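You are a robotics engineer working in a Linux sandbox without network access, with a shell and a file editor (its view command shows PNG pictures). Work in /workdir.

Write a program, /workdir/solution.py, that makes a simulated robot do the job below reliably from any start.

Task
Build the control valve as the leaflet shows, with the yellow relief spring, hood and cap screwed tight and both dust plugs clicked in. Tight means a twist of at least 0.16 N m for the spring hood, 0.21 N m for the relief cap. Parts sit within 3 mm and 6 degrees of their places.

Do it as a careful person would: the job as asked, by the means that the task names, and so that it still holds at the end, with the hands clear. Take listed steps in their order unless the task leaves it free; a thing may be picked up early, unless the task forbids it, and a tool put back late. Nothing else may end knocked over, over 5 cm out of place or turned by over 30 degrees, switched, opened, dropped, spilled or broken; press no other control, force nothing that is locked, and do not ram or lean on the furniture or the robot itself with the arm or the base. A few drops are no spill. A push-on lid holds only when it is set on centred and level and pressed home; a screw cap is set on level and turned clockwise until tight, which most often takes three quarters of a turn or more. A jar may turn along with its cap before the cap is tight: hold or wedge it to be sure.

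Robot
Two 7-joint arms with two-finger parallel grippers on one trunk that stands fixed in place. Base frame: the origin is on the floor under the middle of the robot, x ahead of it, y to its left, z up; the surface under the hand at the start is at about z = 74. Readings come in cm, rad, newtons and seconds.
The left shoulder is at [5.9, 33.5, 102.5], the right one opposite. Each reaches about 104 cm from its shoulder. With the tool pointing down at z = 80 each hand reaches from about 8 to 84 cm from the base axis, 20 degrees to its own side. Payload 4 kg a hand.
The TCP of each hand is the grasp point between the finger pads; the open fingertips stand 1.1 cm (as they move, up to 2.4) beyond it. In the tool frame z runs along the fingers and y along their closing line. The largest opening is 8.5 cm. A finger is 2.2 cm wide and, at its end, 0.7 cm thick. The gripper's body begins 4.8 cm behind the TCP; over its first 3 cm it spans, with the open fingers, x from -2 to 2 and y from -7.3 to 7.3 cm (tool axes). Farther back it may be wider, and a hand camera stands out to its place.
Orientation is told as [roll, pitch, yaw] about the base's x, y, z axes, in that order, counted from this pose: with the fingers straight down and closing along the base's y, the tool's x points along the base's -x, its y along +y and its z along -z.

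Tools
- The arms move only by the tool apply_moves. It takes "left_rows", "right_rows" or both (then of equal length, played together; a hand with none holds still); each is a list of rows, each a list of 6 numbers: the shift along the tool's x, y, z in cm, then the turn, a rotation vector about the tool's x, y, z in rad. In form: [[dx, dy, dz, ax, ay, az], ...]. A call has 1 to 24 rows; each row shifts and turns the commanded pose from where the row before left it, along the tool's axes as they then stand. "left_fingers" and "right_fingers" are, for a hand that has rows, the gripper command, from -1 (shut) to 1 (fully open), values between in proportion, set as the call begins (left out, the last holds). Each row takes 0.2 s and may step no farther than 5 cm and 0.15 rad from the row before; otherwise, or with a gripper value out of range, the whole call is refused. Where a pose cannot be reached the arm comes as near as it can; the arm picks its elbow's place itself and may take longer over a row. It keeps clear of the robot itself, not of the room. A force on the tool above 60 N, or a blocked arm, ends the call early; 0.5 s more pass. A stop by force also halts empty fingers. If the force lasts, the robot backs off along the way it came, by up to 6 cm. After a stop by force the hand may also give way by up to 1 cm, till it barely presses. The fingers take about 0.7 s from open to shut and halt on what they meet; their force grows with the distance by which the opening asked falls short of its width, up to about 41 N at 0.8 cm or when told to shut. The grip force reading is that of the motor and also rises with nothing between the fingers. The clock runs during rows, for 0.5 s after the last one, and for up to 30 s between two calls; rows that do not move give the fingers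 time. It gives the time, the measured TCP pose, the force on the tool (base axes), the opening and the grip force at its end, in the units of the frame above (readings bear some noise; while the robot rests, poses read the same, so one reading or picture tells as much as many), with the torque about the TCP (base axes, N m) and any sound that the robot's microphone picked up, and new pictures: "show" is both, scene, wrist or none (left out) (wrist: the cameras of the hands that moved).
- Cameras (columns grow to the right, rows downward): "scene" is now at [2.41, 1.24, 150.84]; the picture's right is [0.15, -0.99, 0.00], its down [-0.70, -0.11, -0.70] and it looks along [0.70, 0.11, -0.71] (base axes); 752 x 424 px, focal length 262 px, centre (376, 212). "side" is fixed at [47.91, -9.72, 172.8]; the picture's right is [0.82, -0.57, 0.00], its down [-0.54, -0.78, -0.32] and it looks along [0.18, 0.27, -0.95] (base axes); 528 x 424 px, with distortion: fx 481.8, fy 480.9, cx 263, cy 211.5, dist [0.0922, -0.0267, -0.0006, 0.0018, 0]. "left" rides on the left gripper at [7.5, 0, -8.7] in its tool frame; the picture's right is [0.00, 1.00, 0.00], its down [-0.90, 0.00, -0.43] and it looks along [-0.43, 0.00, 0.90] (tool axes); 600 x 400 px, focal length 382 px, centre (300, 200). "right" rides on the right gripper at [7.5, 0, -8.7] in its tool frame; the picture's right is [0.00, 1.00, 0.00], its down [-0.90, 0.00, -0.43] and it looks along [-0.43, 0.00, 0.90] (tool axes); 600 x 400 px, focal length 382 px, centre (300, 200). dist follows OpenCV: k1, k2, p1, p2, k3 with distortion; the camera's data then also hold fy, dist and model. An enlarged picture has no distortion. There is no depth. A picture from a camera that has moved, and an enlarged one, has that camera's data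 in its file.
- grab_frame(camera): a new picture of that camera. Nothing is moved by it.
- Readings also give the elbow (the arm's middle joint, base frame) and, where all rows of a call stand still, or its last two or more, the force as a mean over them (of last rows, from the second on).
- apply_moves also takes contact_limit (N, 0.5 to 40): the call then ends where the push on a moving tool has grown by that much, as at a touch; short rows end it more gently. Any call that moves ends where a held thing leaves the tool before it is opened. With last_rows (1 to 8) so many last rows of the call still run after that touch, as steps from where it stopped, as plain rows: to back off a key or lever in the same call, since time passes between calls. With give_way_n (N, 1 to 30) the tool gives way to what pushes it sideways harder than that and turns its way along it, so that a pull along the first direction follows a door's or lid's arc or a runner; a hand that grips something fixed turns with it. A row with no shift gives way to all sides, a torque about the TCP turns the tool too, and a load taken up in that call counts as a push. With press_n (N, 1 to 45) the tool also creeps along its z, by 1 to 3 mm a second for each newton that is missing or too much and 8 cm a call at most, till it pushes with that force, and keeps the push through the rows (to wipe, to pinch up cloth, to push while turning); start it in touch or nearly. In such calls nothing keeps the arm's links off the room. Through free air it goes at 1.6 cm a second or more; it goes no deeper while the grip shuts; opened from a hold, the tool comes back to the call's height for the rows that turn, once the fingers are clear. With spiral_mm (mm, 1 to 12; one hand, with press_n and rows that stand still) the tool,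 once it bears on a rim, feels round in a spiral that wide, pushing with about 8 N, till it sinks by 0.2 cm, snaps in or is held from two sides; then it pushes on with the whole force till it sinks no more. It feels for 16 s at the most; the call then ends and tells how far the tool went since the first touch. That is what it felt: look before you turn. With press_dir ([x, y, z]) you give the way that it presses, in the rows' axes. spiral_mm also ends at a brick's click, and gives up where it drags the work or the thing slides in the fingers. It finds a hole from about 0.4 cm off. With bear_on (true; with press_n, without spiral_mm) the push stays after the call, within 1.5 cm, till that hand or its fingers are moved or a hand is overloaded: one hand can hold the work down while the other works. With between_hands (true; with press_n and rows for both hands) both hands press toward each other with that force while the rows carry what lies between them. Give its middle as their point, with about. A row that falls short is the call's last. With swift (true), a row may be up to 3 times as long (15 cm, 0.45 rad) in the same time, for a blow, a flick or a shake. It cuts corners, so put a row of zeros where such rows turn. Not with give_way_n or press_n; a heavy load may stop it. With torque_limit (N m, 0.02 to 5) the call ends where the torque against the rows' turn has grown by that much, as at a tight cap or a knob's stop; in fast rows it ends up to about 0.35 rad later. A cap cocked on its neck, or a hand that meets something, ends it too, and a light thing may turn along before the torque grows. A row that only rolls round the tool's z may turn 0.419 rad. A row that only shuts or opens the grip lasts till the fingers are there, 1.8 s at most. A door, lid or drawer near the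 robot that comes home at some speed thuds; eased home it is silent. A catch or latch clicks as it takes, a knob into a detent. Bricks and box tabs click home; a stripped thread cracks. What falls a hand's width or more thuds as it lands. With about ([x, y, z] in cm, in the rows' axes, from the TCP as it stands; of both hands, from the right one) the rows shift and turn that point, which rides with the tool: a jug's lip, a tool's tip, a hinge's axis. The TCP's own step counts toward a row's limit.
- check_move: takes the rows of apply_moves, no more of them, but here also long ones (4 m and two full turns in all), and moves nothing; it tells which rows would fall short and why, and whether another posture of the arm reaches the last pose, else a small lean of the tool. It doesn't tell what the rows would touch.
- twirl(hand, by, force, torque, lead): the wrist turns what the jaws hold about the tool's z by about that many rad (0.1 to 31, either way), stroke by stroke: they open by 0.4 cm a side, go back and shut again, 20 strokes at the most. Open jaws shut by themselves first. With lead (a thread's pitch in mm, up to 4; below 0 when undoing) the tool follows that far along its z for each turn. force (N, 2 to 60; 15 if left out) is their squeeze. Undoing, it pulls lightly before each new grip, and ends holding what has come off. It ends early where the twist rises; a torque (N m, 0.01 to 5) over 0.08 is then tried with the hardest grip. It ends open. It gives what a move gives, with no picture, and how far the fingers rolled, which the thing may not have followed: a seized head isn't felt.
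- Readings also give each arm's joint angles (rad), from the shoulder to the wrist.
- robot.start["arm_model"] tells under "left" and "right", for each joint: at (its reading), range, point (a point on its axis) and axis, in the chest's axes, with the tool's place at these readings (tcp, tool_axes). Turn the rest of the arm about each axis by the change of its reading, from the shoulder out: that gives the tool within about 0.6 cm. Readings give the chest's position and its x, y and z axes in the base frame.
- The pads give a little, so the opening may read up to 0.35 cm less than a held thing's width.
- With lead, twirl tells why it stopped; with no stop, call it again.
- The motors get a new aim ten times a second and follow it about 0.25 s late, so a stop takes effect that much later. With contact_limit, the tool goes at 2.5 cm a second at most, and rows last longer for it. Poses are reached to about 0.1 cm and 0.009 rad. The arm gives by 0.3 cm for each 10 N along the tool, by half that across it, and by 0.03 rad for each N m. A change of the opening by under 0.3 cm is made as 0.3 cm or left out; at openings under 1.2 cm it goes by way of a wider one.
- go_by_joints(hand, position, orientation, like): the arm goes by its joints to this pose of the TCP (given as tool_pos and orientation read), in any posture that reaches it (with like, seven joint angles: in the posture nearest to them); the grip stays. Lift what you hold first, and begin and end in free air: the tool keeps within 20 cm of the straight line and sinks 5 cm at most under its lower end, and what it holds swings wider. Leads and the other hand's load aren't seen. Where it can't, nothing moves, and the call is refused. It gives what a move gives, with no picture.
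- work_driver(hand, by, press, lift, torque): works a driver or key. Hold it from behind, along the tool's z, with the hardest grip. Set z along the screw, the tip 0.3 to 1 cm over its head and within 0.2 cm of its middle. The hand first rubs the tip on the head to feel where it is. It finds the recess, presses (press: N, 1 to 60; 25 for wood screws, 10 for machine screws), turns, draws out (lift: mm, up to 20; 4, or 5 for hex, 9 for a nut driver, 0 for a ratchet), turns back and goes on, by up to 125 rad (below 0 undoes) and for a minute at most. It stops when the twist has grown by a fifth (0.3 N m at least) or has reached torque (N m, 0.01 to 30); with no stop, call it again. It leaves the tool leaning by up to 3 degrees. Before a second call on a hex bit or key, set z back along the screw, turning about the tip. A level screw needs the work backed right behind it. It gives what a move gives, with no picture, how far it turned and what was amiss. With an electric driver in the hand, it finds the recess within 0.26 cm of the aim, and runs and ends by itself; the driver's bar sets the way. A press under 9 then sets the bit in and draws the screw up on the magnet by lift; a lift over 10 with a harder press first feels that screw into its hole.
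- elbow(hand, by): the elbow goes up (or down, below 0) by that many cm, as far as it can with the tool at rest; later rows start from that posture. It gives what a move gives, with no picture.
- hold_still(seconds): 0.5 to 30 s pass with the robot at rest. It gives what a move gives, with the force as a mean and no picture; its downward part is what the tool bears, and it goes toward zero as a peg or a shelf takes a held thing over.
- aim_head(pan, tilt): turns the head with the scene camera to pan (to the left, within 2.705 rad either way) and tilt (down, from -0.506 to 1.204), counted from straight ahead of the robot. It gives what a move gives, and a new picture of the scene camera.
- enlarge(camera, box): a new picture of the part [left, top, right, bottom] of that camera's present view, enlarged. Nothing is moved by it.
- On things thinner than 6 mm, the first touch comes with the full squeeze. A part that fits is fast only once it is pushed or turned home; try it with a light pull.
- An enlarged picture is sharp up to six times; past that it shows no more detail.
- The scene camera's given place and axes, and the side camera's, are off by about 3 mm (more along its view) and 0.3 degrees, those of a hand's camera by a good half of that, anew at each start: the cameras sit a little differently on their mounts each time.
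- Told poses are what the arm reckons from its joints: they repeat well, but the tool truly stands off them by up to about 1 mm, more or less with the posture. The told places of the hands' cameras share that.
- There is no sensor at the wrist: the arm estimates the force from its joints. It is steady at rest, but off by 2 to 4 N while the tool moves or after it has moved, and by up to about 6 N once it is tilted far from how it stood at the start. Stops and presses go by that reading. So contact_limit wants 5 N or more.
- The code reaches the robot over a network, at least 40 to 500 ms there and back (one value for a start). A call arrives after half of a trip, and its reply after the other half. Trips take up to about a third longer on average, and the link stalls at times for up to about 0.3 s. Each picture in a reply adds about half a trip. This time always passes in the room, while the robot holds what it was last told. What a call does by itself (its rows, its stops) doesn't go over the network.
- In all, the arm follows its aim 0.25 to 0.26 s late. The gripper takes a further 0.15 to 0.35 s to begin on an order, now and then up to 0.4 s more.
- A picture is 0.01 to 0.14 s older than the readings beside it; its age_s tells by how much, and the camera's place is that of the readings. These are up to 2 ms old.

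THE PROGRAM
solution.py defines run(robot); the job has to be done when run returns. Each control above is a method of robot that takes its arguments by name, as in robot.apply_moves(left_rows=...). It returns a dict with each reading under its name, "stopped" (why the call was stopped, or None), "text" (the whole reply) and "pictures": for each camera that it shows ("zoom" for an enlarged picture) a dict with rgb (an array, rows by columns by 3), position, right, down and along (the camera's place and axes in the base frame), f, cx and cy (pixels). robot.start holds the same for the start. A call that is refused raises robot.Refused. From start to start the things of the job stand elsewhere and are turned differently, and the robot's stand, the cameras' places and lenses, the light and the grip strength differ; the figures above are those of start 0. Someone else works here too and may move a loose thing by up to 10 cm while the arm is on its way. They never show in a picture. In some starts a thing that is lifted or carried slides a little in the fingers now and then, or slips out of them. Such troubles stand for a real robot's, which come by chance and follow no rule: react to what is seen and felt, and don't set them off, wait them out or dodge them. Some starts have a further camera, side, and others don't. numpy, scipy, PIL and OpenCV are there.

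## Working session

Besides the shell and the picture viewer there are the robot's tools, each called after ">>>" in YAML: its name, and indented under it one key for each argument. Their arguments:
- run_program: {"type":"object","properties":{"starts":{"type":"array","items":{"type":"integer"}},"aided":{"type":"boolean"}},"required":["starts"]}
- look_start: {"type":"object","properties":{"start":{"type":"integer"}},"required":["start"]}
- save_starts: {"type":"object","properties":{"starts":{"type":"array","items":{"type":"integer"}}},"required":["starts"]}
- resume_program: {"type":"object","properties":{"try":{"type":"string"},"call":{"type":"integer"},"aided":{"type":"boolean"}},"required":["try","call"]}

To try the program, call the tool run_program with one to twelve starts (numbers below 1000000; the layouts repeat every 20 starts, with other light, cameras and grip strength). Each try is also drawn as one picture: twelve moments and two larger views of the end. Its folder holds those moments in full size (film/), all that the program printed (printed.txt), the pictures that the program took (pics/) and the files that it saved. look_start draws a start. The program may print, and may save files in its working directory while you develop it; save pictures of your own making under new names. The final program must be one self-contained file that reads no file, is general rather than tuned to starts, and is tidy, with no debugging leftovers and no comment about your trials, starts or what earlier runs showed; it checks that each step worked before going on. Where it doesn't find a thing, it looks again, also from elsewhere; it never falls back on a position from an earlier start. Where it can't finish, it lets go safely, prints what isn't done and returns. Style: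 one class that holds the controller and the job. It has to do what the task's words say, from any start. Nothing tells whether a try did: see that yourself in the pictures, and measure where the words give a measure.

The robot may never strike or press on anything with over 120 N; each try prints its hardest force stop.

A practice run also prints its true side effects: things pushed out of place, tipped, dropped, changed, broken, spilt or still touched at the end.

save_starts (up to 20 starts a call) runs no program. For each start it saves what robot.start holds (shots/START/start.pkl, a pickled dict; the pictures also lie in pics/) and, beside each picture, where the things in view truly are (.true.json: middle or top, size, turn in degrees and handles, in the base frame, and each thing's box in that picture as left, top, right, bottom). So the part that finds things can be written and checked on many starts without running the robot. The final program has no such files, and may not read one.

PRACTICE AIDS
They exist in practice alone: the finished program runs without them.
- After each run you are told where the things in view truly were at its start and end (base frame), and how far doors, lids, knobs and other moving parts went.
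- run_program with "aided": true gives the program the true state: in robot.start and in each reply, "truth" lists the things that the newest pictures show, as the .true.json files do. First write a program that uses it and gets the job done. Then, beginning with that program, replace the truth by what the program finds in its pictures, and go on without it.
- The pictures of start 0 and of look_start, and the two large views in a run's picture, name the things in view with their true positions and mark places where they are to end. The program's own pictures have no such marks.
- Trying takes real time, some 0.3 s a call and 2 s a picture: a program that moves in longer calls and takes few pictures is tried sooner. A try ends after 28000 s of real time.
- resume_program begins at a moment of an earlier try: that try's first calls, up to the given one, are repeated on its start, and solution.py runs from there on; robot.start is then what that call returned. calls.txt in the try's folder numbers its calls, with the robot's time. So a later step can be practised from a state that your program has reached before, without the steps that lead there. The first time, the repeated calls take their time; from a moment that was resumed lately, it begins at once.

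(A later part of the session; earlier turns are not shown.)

View /workdir/tmp/m.png

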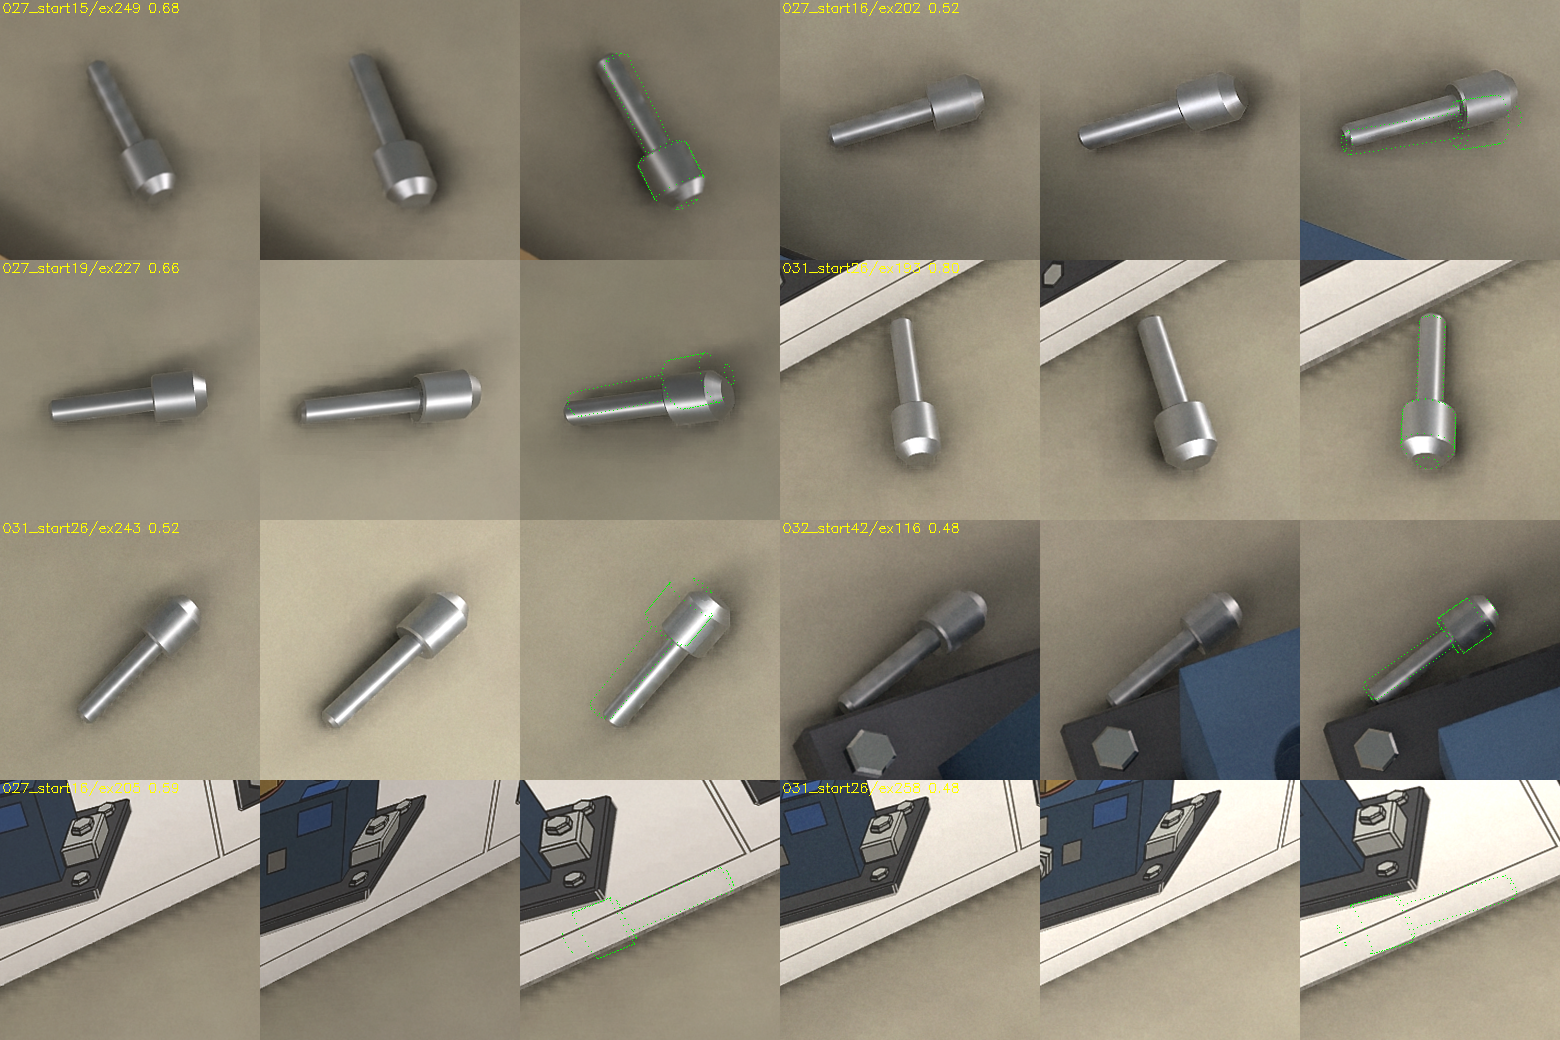

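```bash
cd /workdir && wc -l src/*.py && cat src/a_head.py src/b_geom.py
```

```text
  129 src/a_head.py
  429 src/b_geom.py
  140 src/c_move.py
  196 src/d_see.py
  200 src/e_survey.py
   88 src/f_plan.py
  306 src/g_work.py
 1488 total
"""Builds the control valve as the leaflet shows.

All lengths are in cm, angles in rad.  The hands grasp with a lean, camera on the far side, so that they
reach far enough and look down on the work.  Things are found and measured by laying their outlines over
the edges in the hand cameras' pictures.
"""
from functools import lru_cache
from types import SimpleNamespace as Record

import cv2
import numpy as np
from scipy.spatial.transform import Rotation

UP = np.array([0.0, 0.0, 1.0])
HANDS = ("left", "right")
SIDE = {"left": 1, "right": -1}
READING_ZERO = np.diag([-1.0, 1.0, -1.0])
FLIP = np.diag([1.0, -1.0, -1.0])
STILL = [0.0] * 6

# The robot.
WRIST_BEHIND_TCP = 31.0
LEAST_REACH, EASY_REACH, FULL_REACH = 29.0, 69.5, 72.3
PAD_HALF_WIDTH = 1.1
FULL_OPENING = 8.5
GAP = 1.2
CAMERA_DOWN = 0.44
AZIMUTHS = np.radians(np.arange(-172.5, 173, 7.5))
LEANS = (0.25, 0.33, 0.41, 0.5, 0.6, 0.7, 0.8)
ODD_LEANS = (-0.75, -0.6, -0.45, -0.3, -0.15, 0.15, 0.25, 0.35, 0.45, 0.6, 0.75, 0.9, 1.05)
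SKEWS = np.radians(np.arange(-75, 91, 15))
MOST_TWIST = 2.7
STROKE = np.pi / 3
LEAD = 0.15 / (2 * np.pi)

# The valve body and its surroundings: heights over the table, half sizes, places along the body's length.
TABLE_ABOUT = 74.0
BODY_TOP, PLATE_TOP, BOARD_TOP = 7.4, 1.0, 2.4
BODY_HALF, PLATE_HALF, BOARD_HALF = (2.79, 9.76), (4.7, 12.3), (7.0, 8.5)
LEAFLET_TOP, LEAFLET_LEAN = 26.5, 0.5
SEATS = {"P": 7.77, "spool neck": 3.18, "relief neck": -3.18, "T": -7.77}
PORT_RADIUS = 0.89
PEG_HEIGHT = 1.4
CELL = 0.25

# From where a survey looks: rounds of places beside the body's middle, places ahead of it, and a height.
ROUNDS = (((8, 24, 40), (-20, -8, 4, 10), 32), ((0, 17, 34, 51), (-24, -13, -2), 36))

# How well a model has to match: in the survey to be worth a look or to need none, and in a close look.
FAINT, PLAIN = 0.05, 0.45
SEEN, SURE = 0.5, 0.72

# A lying spool mirrors the table and shows fewer of its edges, so these count for more.
MIRRORING = 1.3

# Colours as ranges of hue, saturation and brightness, the finger pads being a grey of 100.
GLARE = 225
COLOURS = {
    "grey": ((-60, 0.0, 55), (300, 0.11, 999)), "black": ((-60, 0.0, 0), (300, 0.4, 75)),
    "red": ((-15, 0.5, 30), (12, 1.0, 999)), "copper": ((13, 0.5, 40), (27, 1.0, 999)),
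    "brass": ((33, 0.54, 50), (52, 1.0, 999)), "green": ((75, 0.28, 30), (160, 1.0, 999)),
    "blue": ((205, 0.48, 40), (240, 1.0, 999)), "paint": ((200, 0.22, 30), (235, 1.0, 999)),
    "wood": ((24, 0.33, 50), (38, 0.58, 999)), "paper": ((-60, 0.0, 85), (300, 0.11, 999)),
}


def shape(profile, bore=(), hexagon=None, **more):
    """A turned shape: outer profile and bore as (radius, height), and a hexagon as (corner radius, height)."""
    radius = hexagon[0] if hexagon else max(r for r, _ in profile)
    return Record(profile=profile, bore=list(bore), hexagon=hexagon, radius=radius, height=profile[-1][1],
                  hollow=bore[-1][0] if len(bore) > 1 else 0.0, **more)


def part(profile, bore=(), hexagon=None, *, colour, take, width, tint=0.6, rises=(0.0,), tilts=(np.pi / 2,)):
    """A part.  At least a share of it, the tint, shows its colour.  The fingertips take it at a height where it has
    a width.  It stands with its foot at one of the rises over what bears it, or has fallen by one of the tilts."""
    stances = [(0.0, rise) for rise in rises] + [(tilt, 0.0) for tilt in tilts]
    return shape(profile, bore, hexagon, colour=colour, tint=tint, take=take, width=width, tilts=tilts, stances=stances)


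def tube(outer, inner, height):
    return [(outer, 0), (outer, height)], [(inner, height), (inner, 0)]


PLUG = [(0.85, 0), (0.85, 0.9), (1.2, 0.9), (1.2, 1.82), (1.12, 1.9)]
EITHER_WAY = (np.pi / 2, np.pi)
PARTS = {
    "hood": part([(1.85, 0), (1.85, 5.68), (1.73, 5.8)], [(1.5, 0)], colour="black", take=3.1, width=3.7,
                 tilts=EITHER_WAY),
    "red plug": part(PLUG, colour="red", take=0.95, width=2.4, tilts=EITHER_WAY),
    "blue plug": part(PLUG, colour="blue", take=0.95, width=2.4, tilts=EITHER_WAY),
    "collar": part(*tube(1.15, 0.54, 0.8), colour="brass", take=0.2, width=2.3),
    "washer": part(*tube(1.53, 1.18, 0.3), colour="copper", take=-0.3, width=3.06, rises=(0.8, 0.0), tilts=()),
    "centring spring": part(*tube(0.82, 0.56, 2.3), colour="red", take=0.6, width=1.65),
    "yellow spring": part(*tube(0.55, 0.34, 2.92), colour="brass", take=1.3, width=1.1),
    "green spring": part(*tube(0.55, 0.34, 2.92), colour="green", take=1.3, width=1.1),
    "cap": part([(1.45, 0), (1.45, 3.2), (1.4, 3.4), (1.1, 3.7)], [(1.1, 0)], (1.67, 3.2), colour="brass",
                take=1.2, width=2.9, tilts=EITHER_WAY),
    "spool": part([(0.7, 0), (0.8, 0.1), (0.8, 3.0), (0.6, 3.05), (0.6, 3.7), (0.8, 3.75), (0.8, 4.8), (0.6, 4.85),
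                   (0.6, 5.55), (0.8, 5.6), (0.8, 6.7), (0.7, 6.8), (0.5, 6.8), (0.5, 10.9), (0.4, 11.0)],
                  colour="grey", tint=0.15, take=8.6, width=1.0, rises=(-1.9, 0.0)),
    "poppet": part([(0.25, 0), (0.6, 0.45), (0.6, 1.4), (0.5, 1.5), (0.3, 1.5), (0.3, 4.1), (0.2, 4.2)],
                   colour="grey", tint=0.45, take=2.8, width=0.6, tilts=(1.68,)),
}
NECKS = {"spool neck": shape([(1.5, 0), (1.5, 0.9), (1.4, 1.0)], [(0.9, 1.0), (0.81, 0.91)]),
         "relief neck": shape([(1.1, 0), (1.1, 1.1), (1.0, 1.2)], [(0.7, 1.2), (0.61, 1.11)])}
SHAPES = {**PARTS, **NECKS}
SPARE = "green spring"

# The leaflet's steps, with heights of the part's foot over the body's top: where it begins to enter, from where on
# the seat guides it, where it comes to rest, and where it belongs once it is screwed or pressed home.
STEPS = [Record(name=name, seat=seat, kind=kind, entry=entry, guided=guided, rest=rest, home=home)
         for name, seat, kind, entry, guided, rest, home in (
             ("spool", "spool neck", "set", 1.0, -2.0, -5.8, -5.8),
             ("collar", "spool neck", "set", 5.2, 4.0, 1.0, 1.0),
             ("centring spring", "spool neck", "set", 5.2, 3.8, 1.8, 1.8),
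             ("collar", "spool neck", "set", 5.2, 4.6, 4.2, 4.2),
             ("hood", "spool neck", "screw", 5.2, 1.35, 0.6, 0.0),
             ("poppet", "relief neck", "set", 1.2, -0.2, -1.2, -1.2),
             ("yellow spring", "relief neck", "set", 3.0, 1.6, 0.3, 0.3),
             ("washer", "relief neck", "set", 3.3, 0.8, 0.0, 0.0),
             ("cap", "relief neck", "screw", 3.3, 1.65, 0.9, 0.3),
             ("red plug", "P", "click", 0.0, -0.12, -0.2, -0.85),
             ("blue plug", "T", "click", 0.0, -0.12, -0.2, -0.85))]
TIGHT = 0.5
TOO_HIGH = 0.35

# The parts whose slide in the fingers the camera can measure, and the least slide that it tells for sure.
SLIDE_SEEN_FROM = {"spool": 0.0, "hood": 0.35, "cap": 0.25, "red plug": 0.25, "blue plug": 0.25}


def altered(record, **values):
    return Record(**{**vars(record), **values})


def best_first(scored):
    return sorted(scored, key=lambda pair: -pair[0])


def turn(vector):
    return Rotation.from_rotvec(vector).as_matrix()


def turn_between(start, end):
    """The rotation vector, in base axes, that takes one set of axes to another."""
    return Rotation.from_matrix(end @ start.T).as_rotvec()


def unit(vectors):
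    return vectors / np.linalg.norm(vectors, axis=-1, keepdims=True)


def wrapped(angle):
    return (angle + np.pi) % (2 * np.pi) - np.pi


def heading(azimuth):
    return np.array([np.cos(azimuth), np.sin(azimuth), 0.0])


def posed(azimuth, tilt=0.0):
    """The axes of a thing whose top is tilted toward an azimuth."""
    cos, sin, along, across = np.cos(tilt), np.sin(tilt), heading(azimuth), heading(azimuth + np.pi / 2)
    return np.column_stack([cos * along - sin * UP, across, sin * along + cos * UP])


def leaning(azimuth, lean):
    """Tool axes with the camera toward an azimuth and the fingers leaning that way."""
    return posed(azimuth, -lean) @ FLIP


def attitude(axes):
    """The azimuth and the lean of tool axes."""
    azimuth = np.arctan2(axes[0, 1], -axes[1, 1])
    return azimuth, np.arctan2(axes[:, 2] @ heading(azimuth), -axes[2, 2])


def lies(tilt):
    return abs(np.sin(tilt)) > 0.7


def thing(name, foot, azimuth=0.0, tilt=0.0):
    """A part as it stands or lies in the room."""
    form, axes = SHAPES[name], posed(azimuth, tilt) @ turn(np.pi / 6 * lies(tilt) * UP)
    return Record(name=name, form=form, foot=foot, middle=foot + form.height / 2 * axes[:, 2],
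                  azimuth=azimuth, tilt=tilt, axes=axes, doubted=False)


def moved(item, by):
    return thing(item.name, item.foot + by, item.azimuth, item.tilt)


def displaced(item, shift, spin):
    """A part shifted, and turned about its middle."""
    axes = turn(spin) @ item.axes
    x, y, _ = axes[:, 2] if abs(axes[2, 2]) < 0.9999 else axes[:, 0]
    foot = item.middle + shift - item.form.height / 2 * axes[:, 2]
    return altered(thing(item.name, foot, np.arctan2(y, x), np.arccos(axes[2, 2].clip(-1, 1))), axes=axes)


def resting(name, spot, azimuth, tilt, rise=0.0):
    """A part whose middle is over a spot, and whose lowest point is higher than that by rise."""
    form = PARTS[name]
    lowest = min(z * np.cos(tilt) - r * abs(np.sin(tilt)) for r, z in form.profile)
    return thing(name, spot - form.height / 2 * np.sin(tilt) * heading(azimuth) + (rise - lowest) * UP, azimuth, tilt)


def turns(form, tilt, step):
    """Azimuths, at most a step apart, for all the ways that a tilted part can look."""
    period = np.pi * (1 if form.hollow else 2) if lies(tilt) else STROKE if form.hexagon else step
    return np.linspace(0, period, int(np.ceil(period / step)), endpoint=False)


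def aspects(item):
    """All ways to tell how a part rests, each with an azimuth that the fingers can take it from."""
    if abs(np.sin(item.tilt)) < 0.25:
        tilt = np.pi * (item.axes[2, 2] < 0)
        corners = wrapped(np.arctan2(item.axes[1, 0], item.axes[0, 0]) + STROKE * np.arange(6))
        return [thing(item.name, item.middle - item.form.height / 2 * np.cos(tilt) * UP, azimuth, tilt)
                for azimuth in (corners if item.form.hexagon else AZIMUTHS)]
    ends = [(item.foot, item.tilt)] + [(2 * item.middle - item.foot, item.tilt - np.pi)] * bool(item.form.hollow)
    return [thing(item.name, foot, wrapped(item.azimuth + about), wrapped(tilt * np.cos(about)))
            for foot, tilt in ends for about in (0, np.pi)]


def fingertip(opening):
    """How far the fingertips stand beyond the TCP; the fingers swing on links."""
    return 2.41 + np.sqrt(5.71 ** 2 - (opening / 2 - 0.57) ** 2) - 5.71


def lowest_corner(place, axes, opening):
    """The height of the fingertips' lowest corner at a pose."""
    return place[2] + fingertip(opening) * axes[2, 2] - PAD_HALF_WIDTH * abs(axes[2, 0])


def hand_boxes(opening):
    """The hand as boxes (low corner, high corner) in tool axes; the fingers and the palm come first."""
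    y, tip = opening / 2, fingertip(opening)
    finger = [(1.1, y, y + 0.7, tip - 3.8, tip), (0.75, y + 0.7, y + 1.3, tip - 3.9, tip - 0.6),
              (1.95, y + 0.1, y + 1.7, tip - 5.6, tip - 3.8), (1.35, y + 1.7, y + 3.4, tip - 5.7, tip - 4.1),
              (1.95, max(y - 0.3, 0), min(y + 4.3, 7.3), tip - 7.4, tip - 5.6)]
    boxes = [((-x, min(s * a, s * b), c), (x, max(s * a, s * b), d)) for x, a, b, c, d in finger for s in (1, -1)]
    span = min(6.2 + 0.4 * y, 7.3)
    boxes += [((-2, -span, -9), (2, span, -4.8)), ((-5.2, -1.9, -13), (-3, 1.9, -8.5)),
              ((-3.8, -3.8, -14), (3.8, 3.8, -9.3)), ((6.2, -2, -11.8), (9.7, 2, -7.9)),
              ((-4.7, -4.7, -31), (7.5, 4.7, -14))]
    return np.array(boxes)


@lru_cache
def hand_points(opening):
    """Points all over the hand's surface, in tool axes."""
    points = []
    for low, high in hand_boxes(opening):
        spacing = 0.7 if high[2] > -4.5 else 1.6
        ticks = [np.linspace(a, b, int(np.ceil((b - a) / spacing)) + 1) for a, b in zip(low, high)]
        grid = np.stack(np.meshgrid(*ticks), axis=-1).reshape(-1, 3)
        points.append(grid[((grid == low) | (grid == high)).any(axis=1)])
    return np.vstack(points)


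def hold_at(item, corner, lean, skew, width, ground):
    """A hold with the fingertips' lowest corner at a point: the part's foot in tool axes, and its pitch there."""
    corner = np.r_[corner[:2], max(corner[2], ground + 0.1)]
    foot = (item.foot - corner) @ leaning(item.azimuth - skew, lean)
    return Record(name=item.name, foot=foot + [-np.sign(lean) * PAD_HALF_WIDTH, 0, fingertip(width)], skew=skew,
                  pitch=item.tilt + lean, width=width, grounded=corner[2] < ground + 0.15, tilt=None)


def neat_holds(item, ground, lean):
    """The one hold that takes a part squarely, so that it can be stood up or fitted."""
    form, axis = item.form, item.axes[:, 2]
    if lies(item.tilt):
        corner = item.foot + min(max(form.take, 1.7), form.height - 0.2) * axis - 0.6 * UP
    else:
        corner = item.foot + (form.take if axis[2] > 0 else min(form.height - 0.2, 2.5)) * axis
        overlap = item.middle[2] + form.height / 2 - max(corner[2], ground + 0.1)
        corner -= np.sign(lean) * np.clip(0.35 * overlap / abs(np.tan(lean)), 0.2, 0.6) * heading(item.azimuth)
    return [hold_at(item, corner, lean, 0.0, form.width, ground)]


def rough_holds(item, ground, lean):
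    """Holds that take a part anywhere and askew.  They serve only to move it, at the tilt that it has."""
    form, holds = item.form, []
    skin = np.vstack([ring(item.foot + z * item.axes[:, 2], radius_at(form, z), item.axes, 12)[0]
                      for z in np.linspace(0, form.height, 25)])
    for share in (0.5,) if form.height < 3 else (0.25, 0.5, 0.75):
        for skew in SKEWS if abs(np.sin(item.tilt)) > 0.25 else SKEWS[3:7] if form.hexagon else (0.0,):
            axes = leaning(item.azimuth - skew, lean)
            corner = item.foot + share * form.height * item.axes[:, 2] - 0.6 * UP
            corner -= 0.35 * np.sign(lean) * heading(item.azimuth - skew)
            x, y, z = ((skin - corner) @ axes).T
            between = (abs(x - np.sign(lean) * PAD_HALF_WIDTH) < PAD_HALF_WIDTH + 0.3) & (z < 0.3)
            width = np.ceil(10 * abs(y[between]).max(initial=0.3)) / 5
            if width + GAP < FULL_OPENING:
                holds.append(altered(hold_at(item, corner, lean, skew, width, ground), tilt=item.tilt))
    return holds


def carrying(hold, item):
    """The tool's pose at which a held part stands or lies as given."""
    axes = leaning(item.azimuth - hold.skew, wrapped(hold.pitch - item.tilt))
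    return item.foot - axes @ hold.foot, axes


def carried(hold, place, axes):
    """A held part as it is at a pose of the tool."""
    azimuth, lean = attitude(axes)
    return thing(hold.name, place + axes @ hold.foot, azimuth + hold.skew, hold.pitch - lean)


def block(centre, azimuth, half, top, rounding=0.0):
    """An obstacle as a rounded box that stands on the table."""
    return [centre[0], centre[1], azimuth, half[0], half[1], rounding, top]


def post(foot, radius, top):
    return block(foot, 0.0, (0.0, 0.0), top, radius)


def bounds(item):
    half = item.form.height / 2 * abs(np.sin(item.tilt))
    return block(item.middle, item.azimuth, (half, 0.0), top_of(item), item.form.radius)


def beside(points, blocks):
    """How far each point is outside each block, seen from above."""
    x, y, angle, half_x, half_y, rounding, _ = np.transpose(blocks)
    dx, dy = points[:, :1] - x, points[:, 1:2] - y
    out_x = np.abs(dx * np.cos(angle) + dy * np.sin(angle)) - half_x
    out_y = np.abs(dy * np.cos(angle) - dx * np.sin(angle)) - half_y
    return np.hypot(out_x.clip(0), out_y.clip(0)) + np.maximum(out_x, out_y).clip(max=0) - rounding


def clearances(points, blocks):
    """How far points stay from each of the blocks that they come near."""
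    blocks = blocks[(blocks[:, 6] > points[:, 2].min() - 2) & (beside(points[::20], blocks).min(axis=0) < 8)]
    points = points[points[:, 2] < blocks[:, 6].max(initial=points[:, 2].min()) + 2]
    aside, above = beside(points, blocks), points[:, 2:] - blocks[:, 6]
    return (np.hypot(aside.clip(0), above.clip(0)) + np.maximum(aside, above).clip(max=0)).min(axis=0)


def ring(centre, radius, axes=np.eye(3), count=40):
    """Points and tangents of a circle about the third of the axes."""
    angle = np.linspace(0, 2 * np.pi, count, endpoint=False)
    cos, sin = np.cos(angle)[:, None], np.sin(angle)[:, None]
    return centre + radius * (cos * axes[:, 0] + sin * axes[:, 1]), cos * axes[:, 1] - sin * axes[:, 0]


def line(start, end, count):
    """Points and tangents of a straight edge."""
    start, end = np.asarray(start, float), np.asarray(end, float)
    share = (np.arange(count)[:, None] + 0.5) / count
    return start + share * (end - start), np.tile(unit(end - start), (count, 1))


def joined(edges):
    return np.vstack([edge[0] for edge in edges]), np.vstack([edge[1] for edge in edges])


def outline(item, eye):
    """The edges of a thing that an eye sees: its rims and its flanks."""
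    form, foot, axes = item.form, item.foot, item.axes
    seen = axes.T @ (eye - foot)
    off_axis = np.hypot(*seen[:2])
    steepness = off_axis / np.linalg.norm(seen)
    profile, edges = form.profile, []
    if form.hexagon:
        profile, (radius, top) = profile[2:], form.hexagon
        corners = ring(np.zeros(3), radius, count=6)[0]
        for corner, neighbour in zip(corners, np.roll(corners, 1, axis=0)):
            edges += [line(corner + z * UP, neighbour + z * UP, 8) for z in (0, top)]
            edges.append(line(corner, corner + top * UP, int(2 + 12 * steepness)))
    edges += [ring(z * UP, r, count=int(np.clip(40 * r, 12, 48))) for r, z in profile + form.bore]
    for (r0, z0), (r1, z1) in zip(profile, profile[1:]):
        if r0 == r1 and z1 - z0 > 0.5 and off_axis > 1.2 * r0:
            count = int(np.clip(20 * (z1 - z0) * steepness / np.sqrt(r0), 2, 24))
            for sign in (1, -1):
                out = r0 * heading(np.arctan2(seen[1], seen[0]) + sign * np.arccos(r0 / off_axis))
                edges.append(line(out + z0 * UP, out + z1 * UP, count))
    points, tangents = joined(edges)
    points, tangents = foot + points @ axes.T, tangents @ axes.T
    clear = ~behind_thing(points, eye, item)
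    return points[clear], tangents[clear]


def radius_at(form, z):
    radii, heights = np.transpose(form.profile)
    return np.interp(z, heights + 1e-6 * np.arange(len(heights)), radii)


def behind_thing(points, eye, item):
    """Which of the points a thing hides from an eye."""
    form = item.form
    way = (points[:, None] + unit(eye - points)[:, None] * np.geomspace(0.05, 16, 56)[:, None] - item.foot) @ item.axes
    r, z = np.hypot(way[..., 0], way[..., 1]), way[..., 2]
    outer, inner = radius_at(form, z), form.hollow or -1
    if form.hexagon:
        off_flat = np.arctan2(way[..., 1], way[..., 0]) % (np.pi / 3) - np.pi / 6
        outer = np.where(z < form.hexagon[1], outer / np.cos(off_flat), outer)
    return ((z > 0.01) & (z < form.height - 0.01) & (r < outer - 0.015) & (r > inner + 0.015)).any(axis=1)


def behind_boxes(points, eye, boxes):
    """Which of the points are hidden from an eye by boxes, all in the boxes' axes."""
    cuts = (boxes[:, :, None] - points) / (eye - points + 1e-9)
    enter, leave = cuts.min(axis=1).max(axis=2), cuts.max(axis=1).min(axis=2)
    return ((enter < leave) & (leave > 0) & (enter < 1)).any(axis=0)


def marrow(item):
    """Points within a part's material."""
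    form = item.form
    return np.vstack([ring(item.foot + z * item.axes[:, 2], (radius_at(form, z) + form.hollow) / 2, item.axes, 8)[0]
                      for z in np.linspace(0.2, 1, 5) * form.height])


def halo(item, eye):
    """Points that an eye sees just outside a part."""
    spine = item.foot + np.linspace(0, item.form.height, 6)[:, None] * item.axes[:, 2]
    sight = unit(item.middle - eye)
    facing = posed(np.arctan2(sight[1], sight[0]), np.arccos(sight[2]))
    points = np.vstack([ring(centre, item.form.radius + 0.4, facing, 12)[0] for centre in spine])
    apart = np.linalg.norm(np.cross(spine - eye, unit(points - eye)[:, None]), axis=2)
    return points[apart.min(axis=1) > item.form.radius + 0.3]


def frame(*items):
    """Points that frame some things."""
    return np.vstack([ring(item.foot + z * item.axes[:, 2], item.form.radius, item.axes, 12)[0]
                      for item in items for z in (0, item.form.height)])


def top_of(item):
    return frame(item)[:, 2].max()


def project(view, points):
    local = (points - view.eye) @ view.axes
    return view.centre + view.f * local[..., :2] / local[..., 2:]


def back_project(view, pixels, height):
    rays = np.column_stack([(pixels - view.centre) / view.f, np.ones(len(pixels))]) @ view.axes.T
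    return view.eye + rays * (height - view.eye[2]) / rays[:, 2:]


def sample(image, pixels):
    """An image's values at pixels; zero outside it."""
    count = pixels.size // 2
    rows = np.resize(pixels, (count // 1024 + 1, 1024, 2)).astype(np.float32)
    values = cv2.remap(image, rows, None, cv2.INTER_LINEAR, borderValue=0)
    return values.reshape(-1, *image.shape[2:])[:count].reshape(pixels.shape[:-1] + image.shape[2:])


def layers(image):
    """A picture's colours, and its edges as vectors at twice their angle: by strength, and by sureness."""
    soft = cv2.GaussianBlur(image, (0, 0), 1.0)
    dx, dy = (cv2.Sobel(soft, cv2.CV_32F, *order) / 3.2 for order in ((1, 0), (0, 1)))
    energy = (dx * dx + dy * dy).sum(axis=2, keepdims=True)
    energy += max(4 * np.median(energy), 16)
    direction = np.dstack([(dx * dx - dy * dy).sum(axis=2), 2 * (dx * dy).sum(axis=2)])
    colours = cv2.cvtColor(soft, cv2.COLOR_RGB2HSV)
    colours[..., 0] = (colours[..., 0] + 60) % 360 - 60
    return dict(image=soft.clip(0, 255).astype(np.uint8), colours=colours.astype(np.float16),
                edges=direction / energy ** 0.7, sure=direction / energy)


def coloured(view, colour):
    low, high = COLOURS[colour]
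    return ((view.colours >= low) & (view.colours <= high)).all(axis=2).astype(np.float32)


def changes(view, earlier, height):
    """Where a view differs from an earlier one that was taken from about the same place over a surface."""
    corners = np.float32([[0, 0], [1, 0], [1, 1], [0, 1]] * view.size)
    warp = cv2.getPerspectiveTransform(corners, np.float32(project(view, back_project(earlier, corners, height))))
    new = view.image + 20.0
    old = cv2.warpPerspective(earlier.image, warp, new.shape[1::-1], borderMode=cv2.BORDER_REPLICATE) + 20.0
    old *= np.median(new / old, axis=(0, 1))
    near = np.ones((5, 5))
    differs = ((new > 1.12 * cv2.dilate(old, near)) | (new < 0.88 * cv2.erode(old, near))).any(axis=2)
    return cv2.dilate(differs.astype(np.uint8), near)


def colour_fit(view, mask, item, offsets=0.0):
    """How well a mask fills a part and spares what is round it, from 0 to 1."""
    inside, outside = (sample(mask, project(view, points + offsets)).mean(axis=-1)
                       for points in (marrow(item), halo(item, view.eye)))
    return np.minimum(inside / item.form.tint, 1) * (1 - outside) ** 2


def crossings(view, points, tangents):
    """Where edge points lie in a picture, their normals there, and these at twice their angle."""
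    pixels = project(view, points)
    normals = unit(project(view, points + 1e-3 * tangents) - pixels)[:, ::-1] * [1, -1]
    return pixels, normals, np.column_stack([normals[:, 0] ** 2 - normals[:, 1] ** 2, 2 * normals.prod(axis=1)])


def match(sights, shifts, spins, pivot, pull=0.0):
    """The shift, and the spin about a pivot, that lay edges best on their views; sights are pairs of these.

    Both are mixed from the greatest ones given.  The search is a swarm of guesses that narrows as the pictures
    sharpen; pull favours small motions.
    """
    motions = np.array([np.r_[shift, 0, 0, 0] for shift in shifts] + [np.r_[0, 0, 0, spin] for spin in spins])
    tracks, across = [], []
    for view, (points, tangents) in sights:
        if len(points) >= 12:
            pixels, normals, doubled = crossings(view, points, tangents)
            ways = motions[:, None, :3] + np.cross(motions[:, None, 3:], points - pivot)
            flow = (project(view, points + 1e-3 * ways) - pixels) * 1e3
            tracks.append((view.edges, pixels, doubled, flow))
            across.append((flow * normals).sum(axis=2))
    if not tracks:
        return np.zeros((2, 3))
    across = np.hstack(across)
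    spreads, ways = np.linalg.eigh(across @ across.T / across.shape[1])
    spreads = np.sqrt(np.maximum(spreads, 1e-9))
    blur = 1.0
    while np.prod(np.maximum(2 * spreads / blur, 1)) > 1500:
        blur *= 1.3
    random = np.random.default_rng(0)
    guesses = np.vstack([np.zeros(len(motions)), random.uniform(-1, 1, (3000, len(motions)))])
    while True:
        scores = np.zeros(len(guesses))
        for edges, pixels, doubled, flow in tracks:
            field = cv2.GaussianBlur(edges, (0, 0), blur) if blur > 0.6 else edges
            scores += np.tensordot(sample(field, pixels + np.tensordot(guesses, flow, 1)), doubled)
        scores -= pull * scores.max() * (guesses ** 2).sum(axis=1)
        best = guesses[np.argsort(-scores)[:60 if blur > 1 else 8]]
        if blur < 0.1:
            return (best[0] @ motions).reshape(2, 3)
        scatter = random.normal(size=(600, len(motions))) * np.minimum(blur / spreads, 0.4) @ ways.T
        guesses = np.vstack([best, np.clip(best[np.arange(600) % len(best)] + scatter, -1, 1)])
        blur *= 0.6


def support(view, edges):
    """The share of the edge points that lie on an edge of the picture that runs the same way."""
    if len(edges[0]) < 12:
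        return 0.0
    pixels, normals, doubled = crossings(view, *edges)
    near = pixels + np.array([-1.0, 0.0, 1.0])[:, None, None] * normals
    return float(((sample(view.sure, near) * doubled).sum(axis=2).max(axis=0) > 0.6).mean())


def patches(mask, least):
    """The pixels of each connected patch of a mask that has at least so many, the largest first."""
    count, labels, stats, _ = cv2.connectedComponentsWithStats(mask.astype(np.uint8))
    return [np.argwhere(labels == label)[:, ::-1] for label in sorted(range(1, count), key=lambda k: -stats[k, 4])
            if stats[label, 4] >= least]


def rectangle(points):
    """The centre of the least rectangle round points, and the azimuth of its short side, away from the robot."""
    centre, size, degrees = cv2.minAreaRect(points[:, :2].astype(np.float32))
    return np.array(centre), (np.radians(degrees + 90 * (size[0] > size[1])) + np.pi / 2) % np.pi - np.pi / 2
```

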